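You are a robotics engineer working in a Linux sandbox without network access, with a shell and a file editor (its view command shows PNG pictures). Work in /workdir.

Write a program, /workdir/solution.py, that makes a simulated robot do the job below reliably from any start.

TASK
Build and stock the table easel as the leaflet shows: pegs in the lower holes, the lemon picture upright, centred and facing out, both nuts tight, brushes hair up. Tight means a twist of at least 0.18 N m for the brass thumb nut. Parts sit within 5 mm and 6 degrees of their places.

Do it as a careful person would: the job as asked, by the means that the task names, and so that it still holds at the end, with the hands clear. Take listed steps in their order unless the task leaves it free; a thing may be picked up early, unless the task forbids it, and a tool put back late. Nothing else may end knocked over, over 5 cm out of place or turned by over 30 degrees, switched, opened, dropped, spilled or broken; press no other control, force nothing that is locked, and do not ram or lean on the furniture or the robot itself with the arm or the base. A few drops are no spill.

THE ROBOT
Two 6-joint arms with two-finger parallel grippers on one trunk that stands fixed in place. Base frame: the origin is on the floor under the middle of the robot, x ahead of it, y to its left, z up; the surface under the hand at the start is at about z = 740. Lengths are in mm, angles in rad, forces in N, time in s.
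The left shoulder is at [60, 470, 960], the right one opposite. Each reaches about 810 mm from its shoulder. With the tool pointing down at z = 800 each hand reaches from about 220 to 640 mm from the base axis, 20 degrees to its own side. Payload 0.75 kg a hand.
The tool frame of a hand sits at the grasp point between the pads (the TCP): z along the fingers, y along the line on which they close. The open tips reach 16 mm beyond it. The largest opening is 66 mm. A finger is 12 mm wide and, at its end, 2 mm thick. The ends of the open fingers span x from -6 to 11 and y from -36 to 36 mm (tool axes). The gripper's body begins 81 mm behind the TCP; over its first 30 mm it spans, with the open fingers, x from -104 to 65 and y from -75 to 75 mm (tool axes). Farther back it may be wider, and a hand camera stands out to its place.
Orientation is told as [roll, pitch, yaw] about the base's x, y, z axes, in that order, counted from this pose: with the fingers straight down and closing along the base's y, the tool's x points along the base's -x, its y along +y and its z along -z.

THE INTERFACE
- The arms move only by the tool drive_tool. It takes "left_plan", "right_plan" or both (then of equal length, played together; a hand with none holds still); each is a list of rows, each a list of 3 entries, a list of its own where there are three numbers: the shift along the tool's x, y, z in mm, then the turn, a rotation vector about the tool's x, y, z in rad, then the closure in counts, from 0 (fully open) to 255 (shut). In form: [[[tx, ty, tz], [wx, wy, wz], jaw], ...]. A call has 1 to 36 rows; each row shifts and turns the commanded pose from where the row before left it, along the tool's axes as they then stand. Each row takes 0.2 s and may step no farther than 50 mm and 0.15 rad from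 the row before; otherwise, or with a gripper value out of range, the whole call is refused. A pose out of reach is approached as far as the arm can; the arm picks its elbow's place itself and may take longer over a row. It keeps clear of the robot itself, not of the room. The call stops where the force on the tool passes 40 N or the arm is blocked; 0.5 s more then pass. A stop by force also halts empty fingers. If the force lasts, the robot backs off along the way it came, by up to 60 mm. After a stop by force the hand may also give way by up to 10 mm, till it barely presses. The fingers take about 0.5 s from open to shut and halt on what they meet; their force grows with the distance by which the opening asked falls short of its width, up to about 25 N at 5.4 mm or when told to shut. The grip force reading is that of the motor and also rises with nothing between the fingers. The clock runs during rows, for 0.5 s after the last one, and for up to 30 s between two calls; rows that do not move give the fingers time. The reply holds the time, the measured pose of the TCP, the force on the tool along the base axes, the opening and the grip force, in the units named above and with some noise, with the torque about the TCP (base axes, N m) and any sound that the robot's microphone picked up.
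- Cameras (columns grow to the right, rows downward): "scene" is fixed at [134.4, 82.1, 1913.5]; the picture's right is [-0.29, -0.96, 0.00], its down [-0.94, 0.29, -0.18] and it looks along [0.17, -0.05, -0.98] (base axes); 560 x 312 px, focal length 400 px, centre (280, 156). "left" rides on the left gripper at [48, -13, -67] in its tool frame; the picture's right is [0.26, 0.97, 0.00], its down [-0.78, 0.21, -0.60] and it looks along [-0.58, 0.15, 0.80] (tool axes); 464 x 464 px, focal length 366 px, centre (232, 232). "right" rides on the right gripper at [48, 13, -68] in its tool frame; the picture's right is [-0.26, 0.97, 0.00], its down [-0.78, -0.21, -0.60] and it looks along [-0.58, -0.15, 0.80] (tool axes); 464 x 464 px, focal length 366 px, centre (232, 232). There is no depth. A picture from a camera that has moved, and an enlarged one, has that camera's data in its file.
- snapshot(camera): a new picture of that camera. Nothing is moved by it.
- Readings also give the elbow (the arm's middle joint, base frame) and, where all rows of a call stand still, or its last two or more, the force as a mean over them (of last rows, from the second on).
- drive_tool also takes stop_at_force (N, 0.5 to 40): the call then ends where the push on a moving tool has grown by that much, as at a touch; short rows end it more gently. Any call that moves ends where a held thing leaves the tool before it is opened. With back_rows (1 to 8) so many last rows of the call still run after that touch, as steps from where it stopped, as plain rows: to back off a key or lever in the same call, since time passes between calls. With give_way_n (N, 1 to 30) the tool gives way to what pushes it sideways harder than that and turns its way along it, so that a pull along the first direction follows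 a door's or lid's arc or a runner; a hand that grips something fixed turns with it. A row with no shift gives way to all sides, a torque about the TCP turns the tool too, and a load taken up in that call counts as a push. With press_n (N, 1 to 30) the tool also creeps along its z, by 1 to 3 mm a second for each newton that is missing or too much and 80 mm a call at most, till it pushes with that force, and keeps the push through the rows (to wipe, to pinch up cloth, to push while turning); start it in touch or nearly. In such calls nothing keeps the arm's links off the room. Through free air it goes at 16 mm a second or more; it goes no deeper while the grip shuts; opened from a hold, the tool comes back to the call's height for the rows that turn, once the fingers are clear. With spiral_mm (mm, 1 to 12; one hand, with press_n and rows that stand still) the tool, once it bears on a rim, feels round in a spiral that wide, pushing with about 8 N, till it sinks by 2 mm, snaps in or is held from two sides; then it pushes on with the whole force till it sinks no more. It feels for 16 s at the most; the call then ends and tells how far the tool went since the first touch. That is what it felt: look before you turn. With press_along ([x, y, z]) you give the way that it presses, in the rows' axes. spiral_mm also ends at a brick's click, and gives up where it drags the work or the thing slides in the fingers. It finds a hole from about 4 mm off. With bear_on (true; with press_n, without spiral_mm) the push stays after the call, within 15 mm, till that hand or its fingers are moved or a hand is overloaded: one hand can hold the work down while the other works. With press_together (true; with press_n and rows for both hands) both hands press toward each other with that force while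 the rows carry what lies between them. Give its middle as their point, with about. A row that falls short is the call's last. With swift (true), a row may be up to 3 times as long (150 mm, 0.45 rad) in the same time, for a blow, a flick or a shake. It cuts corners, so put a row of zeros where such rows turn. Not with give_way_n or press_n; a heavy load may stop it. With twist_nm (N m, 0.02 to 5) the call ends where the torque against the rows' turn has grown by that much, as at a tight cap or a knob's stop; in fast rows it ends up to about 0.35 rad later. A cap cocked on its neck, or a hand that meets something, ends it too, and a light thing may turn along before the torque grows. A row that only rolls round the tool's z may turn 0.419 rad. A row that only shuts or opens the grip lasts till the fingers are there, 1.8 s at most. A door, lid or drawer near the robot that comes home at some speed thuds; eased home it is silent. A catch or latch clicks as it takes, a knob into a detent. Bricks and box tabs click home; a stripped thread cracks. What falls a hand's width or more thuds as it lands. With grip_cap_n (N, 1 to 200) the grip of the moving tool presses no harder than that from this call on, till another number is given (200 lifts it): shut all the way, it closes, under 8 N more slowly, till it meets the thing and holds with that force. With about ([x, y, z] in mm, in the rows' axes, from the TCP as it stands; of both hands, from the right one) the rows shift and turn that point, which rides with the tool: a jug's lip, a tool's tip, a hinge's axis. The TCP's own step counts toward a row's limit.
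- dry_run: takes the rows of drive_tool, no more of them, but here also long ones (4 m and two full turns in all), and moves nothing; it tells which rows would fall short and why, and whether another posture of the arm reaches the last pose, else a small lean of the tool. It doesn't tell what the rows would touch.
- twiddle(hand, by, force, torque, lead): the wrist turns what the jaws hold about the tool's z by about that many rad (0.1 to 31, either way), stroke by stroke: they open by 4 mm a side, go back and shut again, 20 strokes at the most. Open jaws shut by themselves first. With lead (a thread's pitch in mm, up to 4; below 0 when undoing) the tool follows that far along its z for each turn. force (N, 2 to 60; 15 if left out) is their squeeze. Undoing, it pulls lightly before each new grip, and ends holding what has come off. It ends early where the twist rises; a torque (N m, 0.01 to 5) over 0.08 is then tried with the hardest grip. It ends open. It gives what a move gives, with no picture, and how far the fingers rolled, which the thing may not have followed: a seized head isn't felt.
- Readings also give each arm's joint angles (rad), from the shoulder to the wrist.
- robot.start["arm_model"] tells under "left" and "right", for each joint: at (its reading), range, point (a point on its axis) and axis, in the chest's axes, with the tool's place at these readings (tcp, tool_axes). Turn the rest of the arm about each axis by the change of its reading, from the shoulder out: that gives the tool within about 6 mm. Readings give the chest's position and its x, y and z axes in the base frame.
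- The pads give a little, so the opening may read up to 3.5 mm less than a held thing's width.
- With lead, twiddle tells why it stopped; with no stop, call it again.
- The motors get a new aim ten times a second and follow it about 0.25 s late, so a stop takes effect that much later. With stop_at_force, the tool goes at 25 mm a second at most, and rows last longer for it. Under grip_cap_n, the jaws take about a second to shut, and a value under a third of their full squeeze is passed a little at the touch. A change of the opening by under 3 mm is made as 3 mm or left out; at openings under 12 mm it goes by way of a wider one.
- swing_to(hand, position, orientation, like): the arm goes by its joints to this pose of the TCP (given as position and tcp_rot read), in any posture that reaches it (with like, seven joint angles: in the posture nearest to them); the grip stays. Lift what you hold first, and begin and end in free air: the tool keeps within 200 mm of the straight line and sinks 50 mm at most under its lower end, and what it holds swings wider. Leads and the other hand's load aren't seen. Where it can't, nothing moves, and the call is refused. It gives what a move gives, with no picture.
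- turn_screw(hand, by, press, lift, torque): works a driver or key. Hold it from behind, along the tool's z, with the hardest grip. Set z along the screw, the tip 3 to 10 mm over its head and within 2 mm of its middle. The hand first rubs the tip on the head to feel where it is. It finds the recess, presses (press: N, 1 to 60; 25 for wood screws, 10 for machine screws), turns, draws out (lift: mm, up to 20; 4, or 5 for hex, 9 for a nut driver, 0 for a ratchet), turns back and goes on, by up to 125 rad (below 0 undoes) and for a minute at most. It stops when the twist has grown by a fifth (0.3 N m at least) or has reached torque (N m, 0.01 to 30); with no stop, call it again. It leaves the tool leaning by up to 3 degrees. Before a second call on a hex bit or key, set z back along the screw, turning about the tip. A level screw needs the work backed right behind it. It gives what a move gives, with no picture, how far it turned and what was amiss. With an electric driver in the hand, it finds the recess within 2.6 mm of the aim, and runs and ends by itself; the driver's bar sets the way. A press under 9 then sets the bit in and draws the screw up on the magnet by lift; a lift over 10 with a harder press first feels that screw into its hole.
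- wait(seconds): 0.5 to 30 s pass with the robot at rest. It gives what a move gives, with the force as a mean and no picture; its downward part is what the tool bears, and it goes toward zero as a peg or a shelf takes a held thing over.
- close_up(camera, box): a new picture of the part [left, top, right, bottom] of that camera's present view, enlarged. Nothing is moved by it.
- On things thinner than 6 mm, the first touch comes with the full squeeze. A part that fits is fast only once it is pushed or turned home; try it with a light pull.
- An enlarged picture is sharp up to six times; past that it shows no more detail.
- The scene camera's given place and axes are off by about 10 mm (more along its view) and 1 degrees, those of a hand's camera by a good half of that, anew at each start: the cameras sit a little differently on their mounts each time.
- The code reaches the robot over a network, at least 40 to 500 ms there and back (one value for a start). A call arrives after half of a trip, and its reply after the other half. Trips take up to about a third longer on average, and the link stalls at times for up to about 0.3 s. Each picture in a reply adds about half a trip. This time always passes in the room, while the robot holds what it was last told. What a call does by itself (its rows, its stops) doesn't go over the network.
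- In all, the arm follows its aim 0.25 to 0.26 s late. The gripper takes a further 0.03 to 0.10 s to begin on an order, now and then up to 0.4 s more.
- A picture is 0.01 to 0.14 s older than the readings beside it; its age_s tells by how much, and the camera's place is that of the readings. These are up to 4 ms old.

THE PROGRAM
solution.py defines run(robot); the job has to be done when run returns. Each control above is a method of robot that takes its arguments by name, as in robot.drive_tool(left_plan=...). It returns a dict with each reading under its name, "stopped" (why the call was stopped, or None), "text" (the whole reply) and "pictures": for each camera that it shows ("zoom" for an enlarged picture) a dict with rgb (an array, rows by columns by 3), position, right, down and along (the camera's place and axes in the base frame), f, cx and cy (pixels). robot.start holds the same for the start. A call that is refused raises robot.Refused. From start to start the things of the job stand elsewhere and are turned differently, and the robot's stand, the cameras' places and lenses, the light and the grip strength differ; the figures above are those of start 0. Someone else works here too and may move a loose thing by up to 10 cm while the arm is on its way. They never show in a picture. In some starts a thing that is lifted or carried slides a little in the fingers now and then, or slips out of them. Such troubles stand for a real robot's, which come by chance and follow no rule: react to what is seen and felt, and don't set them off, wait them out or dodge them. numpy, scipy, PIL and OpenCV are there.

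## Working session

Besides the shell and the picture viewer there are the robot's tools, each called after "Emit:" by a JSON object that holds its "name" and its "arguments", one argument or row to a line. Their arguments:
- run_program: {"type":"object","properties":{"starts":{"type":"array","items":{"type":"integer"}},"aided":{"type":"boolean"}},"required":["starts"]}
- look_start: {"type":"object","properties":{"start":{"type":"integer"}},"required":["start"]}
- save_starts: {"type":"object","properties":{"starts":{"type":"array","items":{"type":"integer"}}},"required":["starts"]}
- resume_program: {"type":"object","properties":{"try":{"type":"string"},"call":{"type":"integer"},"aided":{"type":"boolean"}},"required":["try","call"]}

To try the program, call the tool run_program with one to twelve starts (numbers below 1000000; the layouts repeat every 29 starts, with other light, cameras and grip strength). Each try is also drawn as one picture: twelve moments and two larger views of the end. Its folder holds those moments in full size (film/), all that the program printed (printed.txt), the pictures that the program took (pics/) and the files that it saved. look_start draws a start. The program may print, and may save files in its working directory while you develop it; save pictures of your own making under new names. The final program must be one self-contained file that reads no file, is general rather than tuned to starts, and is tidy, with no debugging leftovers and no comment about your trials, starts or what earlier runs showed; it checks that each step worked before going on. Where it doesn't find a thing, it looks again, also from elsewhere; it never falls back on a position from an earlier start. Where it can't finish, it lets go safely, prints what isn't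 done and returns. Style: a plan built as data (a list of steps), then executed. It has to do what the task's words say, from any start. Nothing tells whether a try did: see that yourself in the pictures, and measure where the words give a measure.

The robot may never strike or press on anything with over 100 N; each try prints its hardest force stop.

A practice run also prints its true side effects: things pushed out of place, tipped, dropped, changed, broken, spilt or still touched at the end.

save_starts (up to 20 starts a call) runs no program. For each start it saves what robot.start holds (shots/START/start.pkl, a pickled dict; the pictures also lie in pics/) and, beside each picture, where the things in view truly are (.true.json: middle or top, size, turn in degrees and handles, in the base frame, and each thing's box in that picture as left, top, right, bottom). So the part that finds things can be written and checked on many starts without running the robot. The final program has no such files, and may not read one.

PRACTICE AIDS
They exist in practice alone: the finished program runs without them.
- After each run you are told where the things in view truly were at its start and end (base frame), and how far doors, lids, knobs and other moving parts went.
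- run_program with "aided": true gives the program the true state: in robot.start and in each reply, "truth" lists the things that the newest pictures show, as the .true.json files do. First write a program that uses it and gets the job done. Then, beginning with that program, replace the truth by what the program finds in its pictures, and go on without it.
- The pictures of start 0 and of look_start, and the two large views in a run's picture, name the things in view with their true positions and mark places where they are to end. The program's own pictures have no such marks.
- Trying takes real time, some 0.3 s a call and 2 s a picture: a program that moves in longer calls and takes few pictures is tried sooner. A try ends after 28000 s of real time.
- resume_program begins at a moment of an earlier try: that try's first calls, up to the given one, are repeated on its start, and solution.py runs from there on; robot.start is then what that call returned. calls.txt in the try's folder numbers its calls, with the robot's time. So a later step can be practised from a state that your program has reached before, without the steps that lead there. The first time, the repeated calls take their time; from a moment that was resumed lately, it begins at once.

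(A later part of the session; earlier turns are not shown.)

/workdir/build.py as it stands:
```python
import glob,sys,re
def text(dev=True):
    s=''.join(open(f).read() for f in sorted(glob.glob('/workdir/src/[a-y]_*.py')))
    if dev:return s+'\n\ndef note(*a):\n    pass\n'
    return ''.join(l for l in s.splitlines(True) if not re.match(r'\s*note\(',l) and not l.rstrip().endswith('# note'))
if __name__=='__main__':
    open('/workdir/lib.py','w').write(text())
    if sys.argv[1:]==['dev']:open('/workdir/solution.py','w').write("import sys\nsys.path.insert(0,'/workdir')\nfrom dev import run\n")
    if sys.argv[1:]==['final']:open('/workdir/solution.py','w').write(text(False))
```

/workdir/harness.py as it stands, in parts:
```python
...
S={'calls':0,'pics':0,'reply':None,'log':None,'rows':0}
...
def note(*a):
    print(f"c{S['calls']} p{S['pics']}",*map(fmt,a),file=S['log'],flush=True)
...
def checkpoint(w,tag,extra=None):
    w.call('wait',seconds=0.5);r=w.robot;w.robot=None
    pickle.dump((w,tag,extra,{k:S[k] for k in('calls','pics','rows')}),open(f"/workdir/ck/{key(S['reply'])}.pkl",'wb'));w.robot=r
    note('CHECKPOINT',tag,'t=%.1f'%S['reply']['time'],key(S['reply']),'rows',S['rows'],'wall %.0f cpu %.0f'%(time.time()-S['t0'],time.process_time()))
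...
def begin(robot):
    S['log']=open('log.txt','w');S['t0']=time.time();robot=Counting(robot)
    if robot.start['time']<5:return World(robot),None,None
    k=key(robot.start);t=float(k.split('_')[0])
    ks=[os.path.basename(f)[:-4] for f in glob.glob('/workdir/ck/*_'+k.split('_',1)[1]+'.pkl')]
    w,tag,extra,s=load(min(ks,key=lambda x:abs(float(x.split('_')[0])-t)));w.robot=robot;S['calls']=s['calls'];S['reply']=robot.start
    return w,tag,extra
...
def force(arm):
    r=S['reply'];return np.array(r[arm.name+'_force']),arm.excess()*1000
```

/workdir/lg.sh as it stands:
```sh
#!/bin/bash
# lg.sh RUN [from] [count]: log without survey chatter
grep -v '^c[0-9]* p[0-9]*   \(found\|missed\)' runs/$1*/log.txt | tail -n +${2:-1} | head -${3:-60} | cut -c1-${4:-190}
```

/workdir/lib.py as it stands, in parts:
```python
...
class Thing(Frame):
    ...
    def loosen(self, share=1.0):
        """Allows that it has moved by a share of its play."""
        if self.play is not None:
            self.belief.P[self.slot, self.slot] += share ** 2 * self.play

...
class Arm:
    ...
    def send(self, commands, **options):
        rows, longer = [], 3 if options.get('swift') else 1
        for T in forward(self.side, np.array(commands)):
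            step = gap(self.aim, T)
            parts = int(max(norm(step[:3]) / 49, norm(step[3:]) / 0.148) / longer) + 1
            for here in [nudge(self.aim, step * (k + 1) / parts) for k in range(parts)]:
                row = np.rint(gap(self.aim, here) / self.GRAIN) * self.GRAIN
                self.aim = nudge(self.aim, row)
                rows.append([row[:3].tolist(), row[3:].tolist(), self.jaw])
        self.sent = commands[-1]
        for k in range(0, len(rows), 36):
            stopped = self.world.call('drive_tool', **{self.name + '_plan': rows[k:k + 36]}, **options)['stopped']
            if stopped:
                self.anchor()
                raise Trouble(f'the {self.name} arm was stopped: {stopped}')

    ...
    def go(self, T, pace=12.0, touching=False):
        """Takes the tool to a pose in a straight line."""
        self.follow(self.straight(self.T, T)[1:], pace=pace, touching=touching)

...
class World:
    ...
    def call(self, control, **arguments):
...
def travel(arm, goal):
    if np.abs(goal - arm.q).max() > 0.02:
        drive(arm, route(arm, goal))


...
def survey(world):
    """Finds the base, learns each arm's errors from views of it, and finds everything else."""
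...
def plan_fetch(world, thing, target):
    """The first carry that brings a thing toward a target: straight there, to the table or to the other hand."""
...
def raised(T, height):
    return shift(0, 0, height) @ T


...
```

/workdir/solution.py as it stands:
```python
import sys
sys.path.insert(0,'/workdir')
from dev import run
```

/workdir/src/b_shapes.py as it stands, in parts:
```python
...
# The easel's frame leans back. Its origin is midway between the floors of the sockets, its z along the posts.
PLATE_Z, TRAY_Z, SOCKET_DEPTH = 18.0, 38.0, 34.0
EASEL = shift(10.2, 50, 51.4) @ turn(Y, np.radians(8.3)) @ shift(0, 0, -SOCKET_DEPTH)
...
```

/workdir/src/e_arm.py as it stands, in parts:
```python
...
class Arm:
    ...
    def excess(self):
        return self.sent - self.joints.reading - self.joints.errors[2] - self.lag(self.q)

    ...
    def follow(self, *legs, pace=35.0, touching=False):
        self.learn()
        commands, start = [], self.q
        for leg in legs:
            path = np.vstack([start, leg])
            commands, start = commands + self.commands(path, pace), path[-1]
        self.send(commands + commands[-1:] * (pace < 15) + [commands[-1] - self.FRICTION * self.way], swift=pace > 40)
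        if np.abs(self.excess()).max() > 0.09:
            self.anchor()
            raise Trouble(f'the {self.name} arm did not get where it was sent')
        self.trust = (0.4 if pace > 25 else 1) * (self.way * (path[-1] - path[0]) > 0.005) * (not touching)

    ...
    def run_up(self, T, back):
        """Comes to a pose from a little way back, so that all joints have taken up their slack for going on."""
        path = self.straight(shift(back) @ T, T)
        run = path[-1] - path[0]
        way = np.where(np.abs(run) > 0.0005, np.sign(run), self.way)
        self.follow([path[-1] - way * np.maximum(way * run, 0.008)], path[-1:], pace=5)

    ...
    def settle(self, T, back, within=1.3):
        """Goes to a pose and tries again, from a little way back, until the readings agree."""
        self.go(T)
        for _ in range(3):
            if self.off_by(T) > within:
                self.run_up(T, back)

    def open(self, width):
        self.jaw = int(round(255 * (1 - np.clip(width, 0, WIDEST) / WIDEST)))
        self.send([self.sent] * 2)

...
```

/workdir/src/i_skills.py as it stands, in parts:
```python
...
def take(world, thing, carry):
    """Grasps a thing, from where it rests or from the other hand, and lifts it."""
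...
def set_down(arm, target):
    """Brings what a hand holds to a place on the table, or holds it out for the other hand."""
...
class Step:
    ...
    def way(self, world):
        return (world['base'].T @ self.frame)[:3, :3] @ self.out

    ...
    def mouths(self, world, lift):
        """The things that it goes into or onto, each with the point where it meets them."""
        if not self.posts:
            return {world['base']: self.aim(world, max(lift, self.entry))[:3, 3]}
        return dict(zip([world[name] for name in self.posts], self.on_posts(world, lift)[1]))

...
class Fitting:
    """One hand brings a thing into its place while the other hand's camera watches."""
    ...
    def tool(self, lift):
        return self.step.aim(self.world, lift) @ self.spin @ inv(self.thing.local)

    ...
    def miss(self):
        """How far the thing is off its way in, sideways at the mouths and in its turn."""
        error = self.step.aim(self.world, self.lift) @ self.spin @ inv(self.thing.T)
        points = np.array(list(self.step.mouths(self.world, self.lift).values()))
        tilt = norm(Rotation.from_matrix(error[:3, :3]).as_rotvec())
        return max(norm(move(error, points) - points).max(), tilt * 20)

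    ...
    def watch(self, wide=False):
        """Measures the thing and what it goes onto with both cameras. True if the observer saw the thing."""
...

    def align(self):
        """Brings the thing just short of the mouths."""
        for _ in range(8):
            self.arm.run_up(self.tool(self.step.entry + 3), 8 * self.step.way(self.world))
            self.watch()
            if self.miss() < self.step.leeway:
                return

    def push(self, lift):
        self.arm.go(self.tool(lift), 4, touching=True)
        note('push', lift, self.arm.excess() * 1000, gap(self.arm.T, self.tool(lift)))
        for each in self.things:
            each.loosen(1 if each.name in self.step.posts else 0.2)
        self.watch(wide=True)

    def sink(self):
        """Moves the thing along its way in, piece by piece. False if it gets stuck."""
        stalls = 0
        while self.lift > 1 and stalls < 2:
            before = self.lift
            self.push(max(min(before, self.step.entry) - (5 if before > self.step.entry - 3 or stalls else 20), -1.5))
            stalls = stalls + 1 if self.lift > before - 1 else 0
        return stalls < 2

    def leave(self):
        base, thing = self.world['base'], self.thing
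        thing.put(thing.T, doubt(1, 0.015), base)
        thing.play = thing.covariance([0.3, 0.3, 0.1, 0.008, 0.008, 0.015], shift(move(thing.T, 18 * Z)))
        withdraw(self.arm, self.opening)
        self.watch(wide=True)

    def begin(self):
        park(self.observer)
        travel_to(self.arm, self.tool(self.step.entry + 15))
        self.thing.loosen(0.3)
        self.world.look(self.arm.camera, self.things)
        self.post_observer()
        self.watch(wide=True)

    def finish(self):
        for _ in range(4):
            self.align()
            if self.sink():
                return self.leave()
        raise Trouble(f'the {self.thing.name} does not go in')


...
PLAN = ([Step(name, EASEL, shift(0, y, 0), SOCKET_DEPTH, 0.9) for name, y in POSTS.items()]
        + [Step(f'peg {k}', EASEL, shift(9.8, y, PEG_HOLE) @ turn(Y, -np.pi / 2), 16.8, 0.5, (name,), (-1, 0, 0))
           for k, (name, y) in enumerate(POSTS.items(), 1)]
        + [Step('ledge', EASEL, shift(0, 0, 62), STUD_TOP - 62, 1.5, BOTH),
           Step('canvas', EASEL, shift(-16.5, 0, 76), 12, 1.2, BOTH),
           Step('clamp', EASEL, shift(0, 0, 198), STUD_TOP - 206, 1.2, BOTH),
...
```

```bash
cd /workdir; grep -v '^c[0-9]* p[0-9]*   \(found\|missed\)' runs/023_start4/log.txt | cut -c1-200 | head -60
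```

```text
c67 p28 CHECKPOINT 0 t=181.5 181.5_-0.88_0.24 rows 462 wall 161 cpu 51
c67 p28 STEP upright 1
c67 p28 carry left 0.04 True
c71 p29 hover upright 1 True 0.68 (0.02 0.25 -0.56 0.00 -0.00 0.00)
c73 p30 near True 0.96 (0.07 0.26 -0.52 0.00 -0.00 0.00)
c77 p30 at (-2.43 -1.61 -0.40 0.00 -0.01 0.00)
c78 p30 shut 20.90 22.00 (-2.50 -0.25 -0.38 -0.00 -0.01 0.00)
c80 p31 held True 0.94 20.90 (-2.50 -0.22 -1.38 -0.01 0.00 -0.00)
c83 p32 views 30 (0.68 0.74 0.79 0.87)
c87 p35 watch lift 49.4 miss 3.28 (-1.53 -2.90 0.00 -0.36 -0.07 -0.54) [[0.85 0.97] [0.79 0.92] [0.82 -]]
c90 p37 watch lift 33.9 miss 2.07 (-1.87 -0.88 0.00 0.20 0.21 0.25) [[0.83 0.85] [0.87 -]]
c93 p39 watch lift 39.1 miss 1.99 (1.48 -1.33 0.00 -0.19 -0.14 -0.35) [[0.87 0.90] [0.84 -]]
c96 p41 watch lift 37.7 miss 0.92 (0.87 -0.30 0.00 -0.29 0.14 0.09) [[0.94 0.89] [0.82 -]]
c99 p43 watch lift 37.7 miss 1.90 (-1.74 0.75 0.00 0.12 -0.12 -0.01) [[0.96 0.87] [0.84 -]]
c102 p45 watch lift 36.5 miss 0.91 (0.91 -0.05 0.00 0.22 -0.33 -0.05) [[0.94 0.90] [0.83 -]]
c105 p47 watch lift 36.8 miss 1.87 (-0.34 1.84 0.00 -0.21 0.35 0.36) [[0.97 0.88] [0.82 -]]
c108 p49 watch lift 40.3 miss 1.82 (-0.26 -1.80 0.00 0.06 -0.29 -0.33) [[0.89 0.88] [0.83 -]]
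c111 p51 watch lift 34.6 miss 2.32 (2.29 0.34 0.00 0.25 -0.09 0.03) [[0.96 0.88] [0.84 -]]
c112 p51 push 29.00 (0.57 5.69 0.37 11.29 -3.65 -3.12) (5.26 0.76 0.07 -0.00 0.01 0.00)
c115 p54 watch lift 34.0 miss 2.86 (2.86 0.08 0.00 -0.10 -0.74 -0.21) [[0.77 0.96] [0.95 0.92] [0.82 -]]
c116 p54 push 28.99 (3.55 6.63 1.76 7.93 1.11 5.25) (5.48 -0.06 -1.07 -0.00 0.01 -0.00)
c119 p57 watch lift 34.0 miss 2.80 (2.80 -0.03 0.00 -0.00 -0.66 -0.20) [[0.84 0.95] [0.94 0.90] [0.84 -]]
c122 p59 watch lift 36.2 miss 3.19 (-2.66 -1.76 0.00 -0.18 0.45 -0.16) [[0.94 0.84] [0.83 -]]
c125 p61 watch lift 36.6 miss 2.28 (0.29 2.26 0.00 0.14 -0.28 0.03) [[0.94 0.88] [0.82 -]]
c128 p63 watch lift 38.6 miss 1.39 (0.43 -1.32 0.00 -0.06 0.09 0.06) [[0.89 0.85] [0.82 -]]
c131 p65 watch lift 37.0 miss 1.55 (0.61 -1.43 0.00 -0.09 -0.07 -0.20) [[0.95 0.85] [0.86 -]]
c134 p67 watch lift 36.0 miss 0.28 (0.01 -0.28 0.00 -0.10 0.09 0.04) [[0.95 0.89] [0.83 -]]
c135 p67 push 29.00 (0.18 9.18 -4.91 3.12 -0.05 -0.46) (3.98 -0.34 0.92 -0.00 0.00 0.00)
c138 p70 watch lift 32.7 miss 0.62 (-0.33 0.52 0.00 -0.14 -0.16 -0.03) [[0.79 0.93] [0.97 0.83] [0.86 -]]
c139 p70 push 27.67 (0.95 4.84 2.54 4.66 -1.52 -1.27) (4.53 0.51 -0.25 -0.00 0.01 0.00)
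c142 p73 watch lift 32.6 miss 1.68 (0.06 -1.69 -0.00 -0.42 -0.24 -0.13) [[0.78 0.94] [0.90 0.87] [0.88 -]]
c143 p73 push 27.61 (0.12 7.98 1.02 7.18 -0.56 -8.80) (5.96 1.19 0.35 -0.00 0.01 0.01)
c146 p76 watch lift 33.8 miss 3.30 (2.32 -2.35 0.00 -0.53 -0.88 -0.33) [[0.74 0.95] [0.73 0.86] [0.81 -]]
c149 p78 watch lift 36.9 miss 2.23 (-1.95 1.08 0.00 0.00 0.09 0.04) [[0.94 0.88] [0.84 -]]
c152 p80 watch lift 37.0 miss 1.10 (1.10 0.05 -0.00 0.14 -0.04 -0.06) [[0.94 0.90] [0.85 -]]
c155 p82 watch lift 36.2 miss 0.46 (-0.14 -0.44 0.00 -0.15 0.01 0.16) [[0.97 0.87] [0.83 -]]
c156 p82 push 29.00 (0.79 3.79 -3.51 8.73 -3.38 -0.68) (2.53 -0.40 0.20 -0.00 0.01 -0.00)
c159 p85 watch lift 31.8 miss 0.24 (-0.08 -0.22 0.00 0.00 -0.31 -0.14) [[0.85 0.94] [0.95 0.84] [0.86 -]]
c160 p85 push 26.78 (0.45 5.36 -0.48 -2.55 1.12 -0.00) (2.51 -0.24 0.22 0.00 0.00 0.01)
c163 p88 watch lift 29.2 miss 0.26 (0.18 -0.21 0.00 -0.23 -0.09 0.03) [[0.77 0.95] [0.91 0.77] [0.84 -]]
c164 p88 push 9.20 (-1.62 -0.20 -1.89 1.06 -1.74 0.18) (-0.55 0.21 0.70 -0.00 0.00 -0.00)
c167 p91 watch lift 8.8 miss 0.20 (-0.08 0.11 0.00 0.01 -0.21 0.03) [[0.76 0.96] [- 0.93] [0.87 -]]
c168 p91 push -1.50 (1.42 6.66 -5.22 6.74 -2.75 -1.02) (3.34 -0.86 0.21 -0.00 0.01 -0.00)
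c171 p94 watch lift 1.7 miss 0.59 (0.17 0.70 0.00 0.19 -0.29 -0.10) [[0.79 0.97] [- -] [0.88 -]]
c172 p94 push -1.50 (2.73 5.60 2.76 -1.47 3.33 4.88) (3.69 -0.14 -0.99 0.00 0.00 0.00)
c175 p97 watch lift 1.3 miss 0.39 (-0.13 0.48 0.00 0.18 0.37 0.01) [[0.73 0.96] [- 0.88] [0.81 -]]
c176 p97 push -1.50 (0.52 5.99 -2.82 2.29 4.21 3.67) (2.21 0.40 0.32 -0.00 0.00 -0.00)
c179 p100 watch lift 1.0 miss 0.26 (-0.29 0.17 0.00 0.10 0.10 -0.17) [[0.77 0.96] [- -] [0.85 -]]
c182 p102 watch lift 38.1 miss 0.15 (-0.08 0.13 0.00 0.14 -0.03 -0.15) [[0.93 0.89] [0.81 -]]
c183 p102 push 29.00 (0.52 -2.95 -1.16 1.77 -4.80 -7.71) (-1.27 -1.09 -0.32 0.00 0.00 0.00)
c186 p105 watch lift 27.9 miss 0.61 (0.50 0.34 0.00 -0.25 -0.07 0.14) [[0.81 0.96] [0.92 0.83] [0.83 -]]
c187 p105 push 7.86 (1.36 -2.97 1.56 2.47 -3.87 -5.00) (-0.38 -0.78 -0.83 0.00 0.00 0.00)
c190 p108 watch lift 6.8 miss 0.97 (0.46 0.76 0.00 -0.09 0.16 0.21) [[0.80 0.96] [- 0.96] [0.81 -]]
c191 p108 push -1.50 (0.02 4.85 -2.40 1.56 -3.40 1.88) (2.68 -0.47 0.40 0.00 0.00 -0.00)
c194 p111 watch lift 1.3 miss 0.67 (0.28 0.68 0.00 0.03 -0.28 0.08) [[0.81 0.95] [- -] [0.82 -]]
c195 p111 push -1.50 (4.17 3.89 1.54 4.47 5.33 -0.16) (2.74 -0.13 -1.56 -0.00 0.00 0.00)
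c198 p114 watch lift 1.4 miss 0.42 (0.02 0.39 0.00 0.22 0.54 -0.24) [[0.75 0.94] [- -] [0.86 -]]
c199 p114 push -1.50 (2.49 2.76 0.97 3.64 -1.79 0.86) (2.72 -0.57 -0.96 0.00 0.01 0.00)
c202 p117 watch lift 1.2 miss 0.32 (-0.09 0.30 0.00 0.00 0.36 0.05) [[0.74 0.95] [- -] [0.83 -]]
c202 p117 Traceback (most recent call last):
```

```bash
cd /workdir; cp dev.py dev_loop.py; cat > dev.py <<'EOF'
from harness import *
def run(robot):
    w,tag,f=begin(robot)
    arm=w.arms[0]
    try:
        travel(arm,np.array([0.9,0.1,1.7,0.1,1.3,0.4]))
        def rows(steps):
            r=w.call('drive_tool',**{arm.name+'_plan':[[list(s[:3]),list(s[3:]),arm.jaw] for s in np.array(steps,float)]})
            return arm.joints.reading.copy()
        def show(name,R):
            R=np.array(R);note(name);print(np.rint((R-R[0])*1000/1.745).astype(int).T,file=S['log'])
        z=[0]*6;e=np.array([0,0,.1,0,0,0]);d=np.array([0,0,1,0,0,0])
        arm.go(raised(arm.T,-10))
        show('relaxed zero rows',[rows([z]) for k in range(12)])
        show('relaxed tiny rows',[rows([e,-e]) for k in range(12)])
        rows([5*d]*4)
        show('taut zero rows',[rows([z]) for k in range(12)])
        show('1mm steps',[rows([d]) for k in range(16)])
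        show('back and forth 20 mm one row',[rows([-20*d,z,20*d]) for k in range(12)])
        show('back and forth 20 mm + 5 zero rows',[rows([-20*d,z,20*d]+[z]*5) for k in range(12)])
        show('back and forth 20 mm, 2 calls',[[rows([-20*d]),rows([10*d,10*d]),rows([z])][-1] for k in range(10)])
    except Exception as e:
        note(traceback.format_exc());print('FAILED',repr(e))
EOF
python3 build.py dev
```

```text
(no output)
```

Emit:
{"name": "resume_program", "arguments": {
  "try": "023_start4",
  "call": 67
}}

```text
start 4: the program ran to its end; ended at 313 s after 109 calls; force stops 0; side effects: none; picture: runs/024_start4/film.png
truly, at the start (base frame, mm): easel upright middle [433.0, 320.0, 747.0], turned -92.0 degrees; easel upright middle [436.0, 370.0, 747.0], turned -91.0 degrees; canvas ledge middle [417.0, 532.0, 750.0], turned 167.0 degrees; small lemon canvas middle [578.0, -238.0, 811.0], turned -85.0 degrees; canvas clamp middle [364.0, -142.0, 750.0], turned 73.0 degrees; easel head rail middle [514.0, 421.0, 747.0], turned -6.0 degrees; teal water cup middle [364.0, -309.0, 768.0], turned 74.0 degrees; little yellow pot middle [387.0, 42.0, 760.0], turned 170.0 degrees; little green pot middle [268.0, -161.0, 760.0], turned -36.0 degrees; short red brush middle [488.0, -291.0, 819.0], turned -86.0 degrees; short blue brush middle [485.0, -251.0, 819.0], turned -86.0 degrees; brass thumb nut middle [291.0, 61.0, 748.0], turned 170.0 degrees; brass thumb nut middle [469.0, -400.0, 748.0], turned 95.0 degrees; peg holder middle [484.0, -231.0, 752.0], turned -86.0 degrees; canvas holder middle [578.0, -238.0, 752.0], turned -85.0 degrees; easel base middle [514.0, 100.0, 767.0], turned -90.0 degrees
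truly, at the end (base frame, mm): easel upright middle [433.0, 320.0, 747.0], turned -92.0 degrees; ledge peg middle [281.0, -392.0, 763.0], turned 78.0 degrees; easel upright middle [436.0, 370.0, 747.0], turned -91.0 degrees; canvas ledge middle [417.0, 532.0, 750.0], turned 167.0 degrees; small lemon canvas middle [578.0, -238.0, 811.0], turned -85.0 degrees; canvas clamp middle [364.0, -142.0, 750.0], turned 73.0 degrees; easel head rail middle [514.0, 421.0, 747.0], turned -6.0 degrees; teal water cup middle [364.0, -309.0, 768.0], turned 74.0 degrees; little yellow pot middle [387.0, 42.0, 760.0], turned 170.0 degrees; little green pot middle [268.0, -161.0, 760.0], turned -36.0 degrees; short red brush middle [488.0, -291.0, 819.0], turned -86.0 degrees; short blue brush middle [485.0, -251.0, 819.0], turned -86.0 degrees; brass thumb nut middle [291.0, 61.0, 748.0], turned 170.0 degrees; brass thumb nut middle [469.0, -400.0, 748.0], turned 95.0 degrees; easel base middle [514.0, 100.0, 767.0], turned -90.0 degrees; peg holder middle [484.0, -231.0, 752.0], turned -86.0 degrees
```

```bash
cd /workdir; cut -c1-400 runs/024_start4/log.txt
```

```text
c81 p0 relaxed zero rows
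[[ 0  0  0  0  0  0  0  0  0  0  1  1]
 [ 0  0  0  0  0  0  0  0  0  0  0  0]
 [ 0  0  0  0  0 -1 -1 -1 -1 -1 -1 -1]
 [ 0  0  0  0  0  0 -1 -1 -1 -1 -1 -1]
 [ 0  0  0  0  0  0  0  0  0  0  0  0]
 [ 0  0  0  0  0  0  1  1  1  1  1  1]]
c93 p0 relaxed tiny rows
[[ 0  0  0  0  0  0  0  0  0  0 -1 -1]
 [ 0  0  0  0  0  0  0 -1 -1 -1 -1 -1]
 [ 0  0  0  1  1  1  1  1  1  1  1  1]
 [ 0  0  0  0  0  0  0  0  0  0  0  0]
 [ 0 -2 -2 -1 -1 -1 -1 -1 -1  0  0 -1]
 [ 0  0  0  0  0  0  0  0  0  0  0  0]]
c106 p0 taut zero rows
[[0 0 0 0 1 1 1 1 1 1 1 1]
 [0 0 0 0 0 0 0 0 0 0 0 0]
 [0 1 1 1 1 1 2 2 2 2 2 2]
 [0 0 0 0 0 0 0 0 0 0 0 0]
 [0 0 0 0 0 0 0 0 0 0 0 0]
 [0 0 0 0 0 0 0 0 0 0 0 0]]
c122 p0 1mm steps
[[  0   0   0   0   0   0   0   0   0   0   0   0   0   0   0   0]
 [  0   0   0   0   0   1   3   3   3   5   5   6   6   7   8   9]
 [  0   1   4   5   7   8   8   8  11  11  11  12  16  16  16  17]
 [  0   0   0   0   0   0   0   0   0   0   0   0   0   0   0   0]
 [  0   0  -3  -5  -8 -10 -12 -12 -15 -17 -17 -19 -22 -24 -26 -28]
 [  0   0   0   0   0   0   0  -1   0  -1  -1  -1  -1  -1  -1  -1]]
c134 p0 back and forth 20 mm one row
[[ 0  0  0  0  1  2  1  1  1  1  1  1]
 [ 0  0  1  1  3  0  1  1  0  0 -1  0]
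 [ 0 -2 -5 -4 -2 -1 -6 -7 -3 -2  0 -2]
 [ 0  0  0  0  0  0  0  0  0  1  1  1]
 [ 0  3  5  4  0  3  6  7  4  3  2  3]
 [ 0  0  0  0  0  0  0  0  0 -1 -1 -1]]
c146 p0 back and forth 20 mm + 5 zero rows
[[ 0  0  0  0  0  0  0  0  0  0  0  0]
 [ 0  1 -2 -2 -1 -1  0  3  2  5  4  0]
 [ 0 -3  3  2  3  2 -1 -6 -6 -8 -7 -2]
 [ 0  0  0  0  0  0  0  0  0  0  0  0]
 [ 0  2 -2  0 -3 -1  1  3  4  3  3  1]
 [ 0  0  0  0  1  1  1  1  0  0 -1  0]]
c176 p0 back and forth 20 mm, 2 calls
[[ 0  0  0  0  0  0  0  0  0  0]
 [ 0  3  2  0  0  3  1 -2 -1 -1]
 [ 0 -2  0  1  2  1  1  3  3  3]
 [ 0  0  0  0  0  0  0  0  0  0]
 [ 0 -2 -3 -2 -4 -5 -4 -3 -4 -4]
 [ 0  1  1  1  1  1  1  1  1  1]]
```

```bash
cd /workdir; grep -v '^c[0-9]* p[0-9]*   \(found\|missed\)' runs/023_start12/log.txt | cut -c1-170 | awk 'NR<=14 || /push/ || /CHECK|STEP|carry|down|left/' | head -50
```

```text
c249 p98 CHECKPOINT 0 t=625.1 625.1_-0.88_-1.21 rows 1862 wall 533 cpu 84
c249 p98 STEP upright 1
c249 p98 carry left 2.58 True
c253 p99 hover upright 1 True 0.57 (-0.01 0.00 -0.20 0.00 -0.00 -0.00)
c255 p100 near True 0.97 (-0.02 0.02 -0.52 0.00 -0.00 -0.00)
c256 p100 at (-1.13 -0.52 -0.29 0.00 0.00 0.00)
c257 p100 shut 20.90 22.00 (-1.18 -0.47 -0.06 0.00 -0.00 0.00)
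c259 p101 held True 1.00 20.90 (-1.07 -0.41 0.03 -0.00 -0.00 0.00)
c262 p102 views 26 (0.63 0.72 0.72 0.75)
c266 p105 watch lift 49.0 miss 2.50 (2.22 1.15 0.00 -0.11 -0.14 0.12) [[0.70 0.91] [0.55 0.99] [0.90 -]]
c269 p107 watch lift 32.5 miss 0.33 (-0.32 -0.09 0.00 0.06 0.21 -0.18) [[0.50 0.98] [0.89 -]]
c270 p107 push 27.49 (1.81 3.66 -0.95 -0.76 2.31 4.23) (2.10 -0.25 -0.25 -0.00 0.00 -0.00)
c273 p110 watch lift 29.9 miss 0.10 (-0.10 0.04 0.00 0.11 0.09 -0.22) [[0.63 0.88] [0.40 0.97] [0.91 -]]
c274 p110 push 9.94 (-1.34 3.98 3.39 1.04 -1.43 6.35) (3.75 1.03 1.68 -0.00 0.00 -0.00)
c278 p113 push -1.50 (2.24 1.20 16.59 -9.75 -6.85 18.24) (5.53 -0.15 0.12 0.01 -0.00 0.00)
c282 p116 push -1.50 (-0.72 1.41 9.96 0.05 -7.32 8.93) (4.58 0.38 1.21 0.00 0.01 0.00)
c286 p119 push -1.50 (-2.22 -0.45 8.91 1.24 -6.47 11.27) (2.97 0.88 1.57 0.00 0.01 -0.00)
c296 p126 push 29.00 (-1.80 -5.93 0.79 4.67 -5.40 -6.52) (-2.74 -0.35 -0.07 0.00 0.00 -0.00)
c300 p129 push 5.92 (0.59 0.55 12.92 -0.90 -5.51 11.32) (5.11 0.47 0.57 0.00 0.01 0.00)
c304 p132 push -1.50 (0.45 0.31 8.95 1.96 -3.78 4.96) (3.98 0.45 0.33 0.00 0.01 0.00)
c308 p135 push -1.50 (2.12 3.50 1.83 6.67 0.06 3.01) (4.39 -0.03 -0.44 -0.00 0.01 -0.00)
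c312 p138 push -1.50 (-0.62 5.56 5.59 -3.14 -5.09 11.41) (5.10 0.32 1.45 0.00 0.00 -0.00)
c316 p141 push -1.50 (0.58 5.31 2.01 2.06 -2.70 7.20) (4.68 0.01 0.59 0.00 0.01 -0.00)
c323 p146 push 29.00 (2.31 7.04 0.80 6.40 -0.06 -6.79) (6.29 -0.20 -0.05 -0.00 0.01 0.01)
c327 p149 push 29.00 (2.11 7.43 -0.39 3.50 2.56 -4.81) (5.46 0.12 0.02 -0.00 0.01 0.01)
c331 p152 push 29.00 (1.11 8.26 13.78 -7.91 -4.42 9.71) (9.10 0.59 1.44 0.00 0.00 0.01)
c341 p159 push 28.43 (0.75 9.34 -7.79 4.14 0.40 -6.47) (4.05 -0.54 0.71 -0.00 0.00 0.01)
c345 p162 push 27.84 (0.83 7.33 3.20 0.43 4.67 -5.38) (5.84 1.41 0.87 -0.01 0.00 0.01)
    f=Fitting(step,carry.arm);f.begin();f.finish();checkpoint(w,i+1)
```

```bash
cd /workdir; grep 'found\|missed' runs/023_start12/log.txt | cut -c1-100 | awk '{print $1,$2,$3,$4,$5,$6,$7}' | tr '\n' ';' | cut -c1-2500; echo; grep watch runs/023_start12/log.txt | sed -n '4,14p' | cut -c1-150
```

```text
c5 p1 found base (469.30 -51.79 765.16);c11 p4 found rack (411.97 -326.70 751.99);c11 p4 found clamp (316.54 19.17 749.67);c11 p4 found yellow pot (322.41 -113.83;c11 p4 found nut 1 (483.93 -359.67;c11 p4 found peg 1 (582.28 -107.25;c15 p6 found upright 1 (401.22 185.52;c24 p10 found canvas (557.71 -408.35 810.82);c24 p10 found red brush (420.68 -393.91;c24 p10 found blue brush (416.36 -354.30;c24 p10 found nut 2 (296.04 -291.28;c24 p10 found peg 2 (334.74 -320.69;c30 p13 found green pot (290.50 -440.17;c36 p16 found rail (297.99 311.72 746.91);c39 p17 found ledge (429.51 420.99 750.22);c39 p17 missed upright 1 0.67 1.00;c39 p17 found upright 1 (381.48 239.18;c39 p17 found upright 2 (401.96 180.62;c41 p18 found leaflet (672.37 230.52 873.06);c43 p19 missed upright 1 0.65 1.00;c43 p19 missed upright 2 0.65 1.00;c46 p20 missed upright 1 0.75 1.00;c46 p20 found upright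 1 (380.45 238.38;c57 p24 missed upright 1 0.63 1.00;c57 p24 found upright 1 (379.91 239.41;c57 p24 missed upright 2 0.76 1.00;c57 p24 found upright 2 (400.37 181.10;c60 p25 missed peg 1 0.46 1.00;c71 p30 missed ledge 0.65 0.92 0.01;c71 p30 found ledge (428.46 421.21 750.20);c71 p30 missed upright 1 0.69 1.00;c71 p30 found upright 1 (379.84 239.41;c71 p30 missed upright 2 0.67 1.00;c71 p30 found upright 2 (400.92 181.01;c73 p31 missed canvas 0.46 0.52 0.16;c85 p36 missed upright 1 0.71 0.82;c85 p36 missed rail 0.70 0.83 0.01;c85 p36 found rail (297.38 313.46 746.90);c99 p41 missed yellow pot 0.43 0.56;c102 p42 missed nut 2 0.43 0.74;c112 p46 missed nut 2 0.45 1.00;c117 p48 missed upright 2 0.73 1.00;c117 p48 found upright 2 (401.42 181.88;c120 p49 missed upright 2 0.74 0.77;c120 p49 missed nut 1 0.40 1.00;c125 p51 missed ledge 0.65 1.00 0.01;c125 p51 found ledge (427.90 421.82 750.20);c125 p51 missed upright 1 0.70 1.00;c125 p51 found upright 1 (379.83 239.96;c125 p51 missed upright 2 0.70 1.00;c125 p51 found upright 2 (401.22 181.60;c130 p53 missed peg 1 0.45 1.00;c133 p54 missed upright 1 0.77 0.95;c133 p54 found upright 1 (379.93 239.92;c133 p54 missed upright 2 0.76 0.82;c133 p54 found upright 2 (400.32 181.71;c141 p57 missed upright 1 0.72 1.00;c141 p57 missed rail 0.67 0.92 0.01;c147 p59 missed ledge 0.62 1.00 0.01;c147 p59 missed upright 1 0.72 1.00;c155 p62 missed upright 1 0.64 0.55;c163 p65 missed upright 1 0.67 0.73;c172 p69 missed red brush 0.32 0.95;c172 p69 missed nut 2 0.40 1.00;c177 p71 missed upright 1 0.57 1.00;c177 p71 missed upright 2 0.67 1.00;c177 p71 found upright 2 (401.2

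c277 p113 watch lift 14.2 miss 0.20 (0.18 -0.08 0.00 0.17 -0.13 -0.24) [[0.59 0.91] [0.43 0.97] [0.93 -]]
c281 p116 watch lift 3.7 miss 0.44 (-0.59 0.20 0.00 0.16 0.31 0.26) [[0.57 0.91] [0.45 0.99] [0.90 -]]
c285 p119 watch lift 2.9 miss 0.13 (0.08 -0.12 0.00 0.03 -0.13 0.19) [[0.57 0.89] [0.43 1.00] [0.88 -]]
c289 p122 watch lift 2.3 miss 0.42 (-0.25 0.42 0.00 0.29 -0.14 0.09) [[0.59 0.90] [0.43 0.98] [0.95 -]]
c292 p124 watch lift 36.1 miss 1.06 (-1.03 0.24 0.00 0.23 0.25 0.21) [[0.48 0.99] [0.87 -]]
c295 p126 watch lift 36.7 miss 0.53 (0.32 0.42 0.00 0.05 -0.10 -0.11) [[0.50 0.99] [0.91 -]]
c299 p129 watch lift 25.9 miss 0.50 (-0.16 0.48 0.00 0.07 -0.11 0.17) [[0.62 0.90] [0.39 0.99] [0.90 -]]
c303 p132 watch lift 10.7 miss 0.48 (0.28 -0.37 0.00 0.12 -0.10 -0.02) [[0.56 0.89] [0.42 0.97] [0.89 -]]
c307 p135 watch lift 3.6 miss 0.29 (-0.52 0.04 0.00 0.07 0.43 0.12) [[0.59 0.90] [0.44 0.99] [0.94 -]]
c311 p138 watch lift 2.2 miss 0.37 (-0.30 0.39 0.00 0.04 0.44 -0.15) [[0.56 0.90] [0.44 0.94] [0.88 -]]
c315 p141 watch lift 3.5 miss 0.49 (-0.35 0.43 0.00 0.08 0.09 0.11) [[0.60 0.91] [0.42 1.00] [0.87 -]]
```

```bash
cd /workdir; grep 'found' runs/023_start12/log.txt | tail -2 | cut -c1-100; python3 - <<'EOF'
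p='/workdir/src/i_skills.py';s=open(p).read()
a=s.index('    def align(self):');b=s.index('    def leave(self):')
s=s[:a]+'''    def align(self):
        """Brings the thing just short of the mouths."""
        for _ in range(4):
            self.arm.run_up(self.tool(self.step.entry + 2.5), 7 * self.step.way(self.world))
            note('  align', self.lift, self.miss())
            if self.miss() < self.step.leeway:
                return

    def push(self, lift, pace=4.0):
        self.arm.go(self.tool(lift), pace, touching=True)
        note('push', lift, self.lift, self.arm.excess() * 1000)
        for each in self.things:
            each.loosen(1 if each.name in self.step.posts else 0.2)

    def enter(self):
        """Tries the thing against the mouths until it goes in a little."""
        for _ in range(12):
            self.align()
            self.watch()
            if self.miss() > self.step.leeway:
                self.align()
            self.push(self.step.entry - 5.5, 2)
            if self.lift < self.step.entry - 3:
                self.watch()
                if self.lift < self.step.entry - 2.5:
                    return True
        return False

    def sink(self):
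        """Moves the thing along its way in, piece by piece. False if it gets stuck."""
        stalls = 0
        while self.lift > 1.5 and stalls < 2:
            before = self.lift
            self.push(max(before - (6 if stalls else 20), -2))
            self.watch(wide=True)
            stalls = stalls + 1 if self.lift > before - 1 else 0
        return self.lift < 3

'''+s[b:]
s=s.replace("""        for _ in range(4):
            self.align()
            if self.sink():
                return self.leave()
""","""        for _ in range(3):
            if self.enter() and self.sink():
                return
""")
open(p,'w').write(s)
p='/workdir/src/e_arm.py';s=open(p).read()
s=s.replace("self.trust = (0.4 if pace > 25 else 1) * (self.way","self.trust = (0.25 if pace > 25 else 0.45) * (self.way")
s=s.replace("""        self.follow([path[-1] - way * np.maximum(way * run, 0.008)], path[-1:], pace=5)""","""        run = way * np.maximum(way * run, 0.008)
        self.follow([path[-1] - run], [path[-1] - run / 4], path[-1:], pace=5)""")
open(p,'w').write(s)
p='/workdir/src/b_shapes.py';s=open(p).read()
s=s.replace("SOCKET_DEPTH = 18.0, 38.0, 34.0","SOCKET_DEPTH = 18.0, 38.0, 32.5")
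open(p,'w').write(s)
EOF
cat > dev.py <<'EOF'
from harness import *
LAST=4
def run(robot):
    w,tag,extra=begin(robot)
    try:
        if tag is None:
            survey(w);checkpoint(w,0);tag=0
        for i in range(tag,LAST):
            step=PLAN[i];thing=w[step.thing];note('STEP',step.thing)
            for k in range(4):
                target=step.target(w);carry=plan_fetch(w,thing,target);note('carry',carry.arm.name,carry.cost,carry.target is target)
                take(w,thing,carry)
                if carry.target is target:break
                set_down(carry.arm,carry.target)
            f=Fitting(step,carry.arm);f.begin();f.finish()
            if i==0:
                for d in (-5,-10,-15,-20,0,5,10,0):
                    f.push(d);note('force',force(f.arm)[0]);f.watch(wide=True)
            f.leave();checkpoint(w,i+1)
    except Exception as e:
        note(traceback.format_exc());print('FAILED',repr(e))
EOF
python3 build.py dev
```

```text
c237 p94   found upright 1 (381.65 240.14 747.00)
c248 p98   found cup (322.60 -606.43 768.00)
```

Emit:
{"name": "resume_program", "arguments": {
  "try": "023_start4",
  "call": 67
}}

```text
start 4: the program ran to its end; ended at 1741 s after 542 calls; force stops 0; side effects: ez peg is still touched; picture: runs/025_start4/film.png
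truly, at the start (base frame, mm): easel upright middle [433.0, 320.0, 747.0], turned -92.0 degrees; easel upright middle [436.0, 370.0, 747.0], turned -91.0 degrees; canvas ledge middle [417.0, 532.0, 750.0], turned 167.0 degrees; small lemon canvas middle [578.0, -238.0, 811.0], turned -85.0 degrees; canvas clamp middle [364.0, -142.0, 750.0], turned 73.0 degrees; easel head rail middle [514.0, 421.0, 747.0], turned -6.0 degrees; teal water cup middle [364.0, -309.0, 768.0], turned 74.0 degrees; little yellow pot middle [387.0, 42.0, 760.0], turned 170.0 degrees; little green pot middle [268.0, -161.0, 760.0], turned -36.0 degrees; short red brush middle [488.0, -291.0, 819.0], turned -86.0 degrees; short blue brush middle [485.0, -251.0, 819.0], turned -86.0 degrees; brass thumb nut middle [291.0, 61.0, 748.0], turned 170.0 degrees; brass thumb nut middle [469.0, -400.0, 748.0], turned 95.0 degrees; peg holder middle [484.0, -231.0, 752.0], turned -86.0 degrees; canvas holder middle [578.0, -238.0, 752.0], turned -85.0 degrees; easel base middle [514.0, 100.0, 767.0], turned -90.0 degrees
truly, at the end (base frame, mm): easel upright middle [542.0, 82.0, 889.0], turned -90.0 degrees; ledge peg middle [499.0, 87.0, 817.0], turned 87.0 degrees; easel upright middle [542.0, 220.0, 889.0], turned -90.0 degrees; ledge peg middle [678.0, -141.0, 763.0], turned 45.0 degrees; canvas ledge middle [417.0, 532.0, 750.0], turned 167.0 degrees; small lemon canvas middle [578.0, -238.0, 811.0], turned -85.0 degrees; canvas clamp middle [364.0, -142.0, 750.0], turned 73.0 degrees; easel head rail middle [514.0, 421.0, 747.0], turned -6.0 degrees; teal water cup middle [364.0, -309.0, 768.0], turned 74.0 degrees; little yellow pot middle [387.0, 42.0, 760.0], turned 170.0 degrees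; little green pot middle [268.0, -161.0, 760.0], turned -36.0 degrees; short red brush middle [488.0, -291.0, 819.0], turned -86.0 degrees; short blue brush middle [485.0, -251.0, 819.0], turned -86.0 degrees; brass thumb nut middle [291.0, 61.0, 748.0], turned 170.0 degrees; brass thumb nut middle [469.0, -400.0, 748.0], turned 95.0 degrees; easel base middle [514.0, 100.0, 767.0], turned -90.0 degrees
FAILED Trouble('the peg 1 does not go in')
```

```bash
cd /workdir; ./lg.sh 025 1 90 150
```

```text
c67 p0 STEP upright 1
c67 p0 carry left 0.04 True
c71 p1 hover upright 1 True 0.69 (0.02 0.20 -0.60 0.00 -0.00 0.00)
c73 p2 near True 0.98 (0.05 0.21 -0.54 0.00 -0.00 0.00)
c77 p2 at (1.29 -0.86 -0.75 -0.00 0.00 -0.00)
c78 p2 shut 20.90 22.00 (0.72 0.73 0.06 -0.01 0.00 0.00)
c80 p3 held True 0.98 20.90 (1.20 -0.23 -1.43 -0.02 0.01 -0.00)
c83 p4 views 30 (0.68 0.79 0.80 0.86)
c87 p7 watch lift 48.8 miss 2.99 (-1.73 -2.43 0.00 -0.28 -0.03 -0.32) [[0.85 0.96] [0.82 0.97] [0.85 -]]
c88 p7   align 34.80 2.08
c89 p7   align 32.84 0.16
c91 p9 watch lift 33.0 miss 0.36 (0.10 -0.35 0.00 -0.10 0.27 -0.14) [[0.95 0.88] [0.87 -]]
c92 p9 push 27.00 25.71 (-0.32 -0.99 -0.31 2.25 5.42 -1.93)
c94 p11 watch lift 25.5 miss 0.46 (-0.51 0.01 0.00 0.20 0.45 -0.33) [[1.00 0.81] [0.88 -]]
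c95 p11 push 5.47 2.86 (0.44 -2.52 0.16 -3.03 4.37 -2.81)
c98 p14 watch lift 1.4 miss 0.78 (-1.03 0.28 0.00 0.08 0.52 -0.14) [[0.73 0.94] [- 0.95] [0.84 -]]
c99 p14 push -5 -0.61 (2.38 4.75 0.84 6.00 -2.86 1.20)
c99 p14 force (0.50 -0.40 2.80)
c102 p17 watch lift -0.3 miss 0.60 (-0.49 0.74 0.00 0.28 0.57 -0.15) [[0.76 0.96] [- 0.88] [0.85 -]]
c103 p17 push -10 0.28 (3.52 11.35 4.29 9.99 -4.73 4.98)
c103 p17 force (-2.20 4.30 4.80)
c106 p20 watch lift -0.2 miss 1.14 (-1.75 0.03 -0.00 0.14 1.07 -0.06) [[0.74 0.96] [- 0.93] [0.87 -]]
c107 p20 push -15 -0.98 (5.78 19.15 3.26 6.64 -3.44 12.51)
c107 p20 force (-0.20 0.90 5.00)
c110 p23 watch lift -0.5 miss 0.87 (-1.55 0.32 0.00 0.19 1.22 0.03) [[0.73 0.94] [- -] [0.84 -]]
c111 p23 push -20 -0.57 (7.97 19.20 11.47 13.05 -14.46 12.66)
c111 p23 force (-1.40 0.60 8.30)
c114 p26 watch lift -0.5 miss 1.43 (-2.35 -0.47 0.00 0.09 1.77 0.21) [[0.71 0.95] [- -] [0.84 -]]
c115 p26 push 0 -0.99 (-0.44 -3.49 4.05 -2.62 -0.51 7.22)
c115 p26 force (-2.00 0.30 0.10)
c118 p29 watch lift -0.6 miss 1.36 (-2.05 0.02 0.00 -0.07 1.20 0.04) [[0.70 0.95] [- -] [0.90 -]]
c119 p29 push 5 1.87 (-0.46 -0.86 -1.63 -4.71 9.14 1.57)
c119 p29 force (-2.10 0.80 -0.40)
c122 p32 watch lift 1.3 miss 1.61 (-2.12 -0.01 0.00 0.15 0.94 -0.33) [[0.69 0.96] [- -] [0.93 -]]
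c123 p32 push 10 5.97 (-3.13 -5.19 0.34 -4.01 2.77 5.18)
c123 p32 force (-0.40 1.40 -1.80)
c126 p35 watch lift 6.1 miss 2.27 (-2.54 -0.34 0.00 0.26 0.67 0.00) [[0.74 0.93] [- -] [0.92 -]]
c127 p35 push 0 0.24 (0.76 -0.73 2.43 1.32 1.81 2.79)
c127 p35 force (-0.50 0.50 0.80)
c130 p38 watch lift 0.1 miss 2.03 (-2.60 -0.46 0.00 0.13 1.13 -0.12) [[0.69 0.96] [- -] [0.91 -]]
c135 p41 watch lift 0.4 miss 1.80 (-2.58 -0.74 0.00 0.03 1.67 0.34) [[0.77 0.97] [- 1.00] [0.92 -]]
c136 p41 CHECKPOINT 1 t=274.6 274.6_1.08_1.15 rows 258 wall 120 cpu 7
c136 p41 STEP upright 2
c136 p41 carry left 0.30 True
c141 p42 hover upright 2 True 0.94 (0.11 0.05 0.15 0.00 -0.00 0.00)
c143 p43 near True 1.00 (0.18 0.08 0.20 0.00 -0.00 0.00)
c144 p43 at (-1.06 0.73 0.00 0.00 0.00 0.00)
c145 p43 shut 20.90 22.00 (-1.71 0.89 -0.00 0.00 -0.00 0.00)
c147 p44 held True 0.88 20.90 (-1.68 -0.25 -1.50 -0.01 -0.00 -0.01)
c150 p45 views 30 (0.81 0.83 0.92 0.95)
c154 p48 watch lift 45.5 miss 4.17 (4.10 0.78 -0.00 0.36 -1.01 -1.65) [[0.84 0.93] [0.95 0.88] [0.76 -]]
c155 p48   align 33.75 1.49
c156 p48   align 35.54 0.92
c157 p48   align 34.87 2.25
c158 p48   align 33.53 3.88
c160 p50 watch lift 34.6 miss 5.37 (-2.30 -4.85 -0.00 -0.51 1.38 -0.56) [[0.71 0.89] [0.69 -]]
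c161 p50   align 34.53 2.02
c162 p50   align 33.55 2.03
c163 p50   align 34.34 2.33
c164 p50   align 34.95 1.64
c165 p50 push 27.00 33.53 (-0.02 10.06 0.75 12.00 -0.13 1.52)
c166 p50   align 33.67 1.49
c167 p50   align 33.28 1.53
c168 p50   align 36.14 1.91
c169 p50   align 35.61 0.76
c171 p52 watch lift 35.3 miss 2.88 (-1.60 -2.40 -0.00 -0.32 0.72 -0.37) [[0.92 0.87] [0.76 -]]
c172 p52   align 35.04 0.98
c173 p52   align 35.17 2.15
c174 p52   align 34.50 0.38
c175 p52 push 27.00 25.92 (1.16 -0.62 -0.12 -0.80 3.95 1.73)
c177 p54 watch lift 26.0 miss 1.21 (0.29 1.19 -0.00 0.11 0.11 -0.03) [[0.94 0.89] [0.65 -]]
c178 p54 push 6.03 5.01 (3.72 -1.53 3.54 -1.53 7.81 9.04)
c181 p57 watch lift 4.7 miss 1.37 (-1.29 1.09 -0.00 0.23 0.69 0.72) [[0.74 0.95] [0.98 0.93] [0.89 -]]
c182 p57 push -2 0.46 (-0.56 4.40 0.20 -4.97 -2.90 9.31)
c185 p60 watch lift 0.8 miss 1.23 (0.87 1.23 -0.00 0.62 -0.03 -0.44) [[0.80 0.95] [0.95 0.94] [0.74 -]]
c190 p63 watch lift 0.8 miss 1.46 (0.69 1.22 -0.00 0.23 0.49 -0.18) [[0.82 0.93] [0.85 0.93] [0.91 -]]
c191 p63 CHECKPOINT 2 t=385.3 385.3_0.87_0.87 rows 631 wall 284 cpu 11
c191 p63 STEP peg 1
c191 p63 carry right 0.54 True
c197 p64 hover peg 1 True 0.84 (-1.07 0.14 0.01 -0.00 -0.00 -0.00)
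c199 p65 near True 0.89 (-1.15 0.11 -0.00 -0.00 -0.00 -0.00)
c202 p65 at (0.04 0.07 -0.75 0.00 -0.00 -0.00)
c203 p65 shut 13.00 14.00 (-0.23 0.53 -0.76 -0.00 -0.00 -0.00)
c205 p66 held True 0.84 13.00 (-0.73 -0.19 -0.46 0.01 -0.00 0.00)
c209 p67 views 30 (0.67 0.67 0.68 0.69)
c213 p70 watch lift 40.5 miss 7.22 (3.96 4.71 -0.00 1.15 -1.69 0.49) [[0.83 0.99 0.92] [0.90 0.98 0.87] [0.54 0.96 1.00]]
c214 p70   align 22.27 0.57
c215 p70   align 21.05 6.85
c216 p70   align 21.35 2.86
c217 p70   align 21.65 5.59
```

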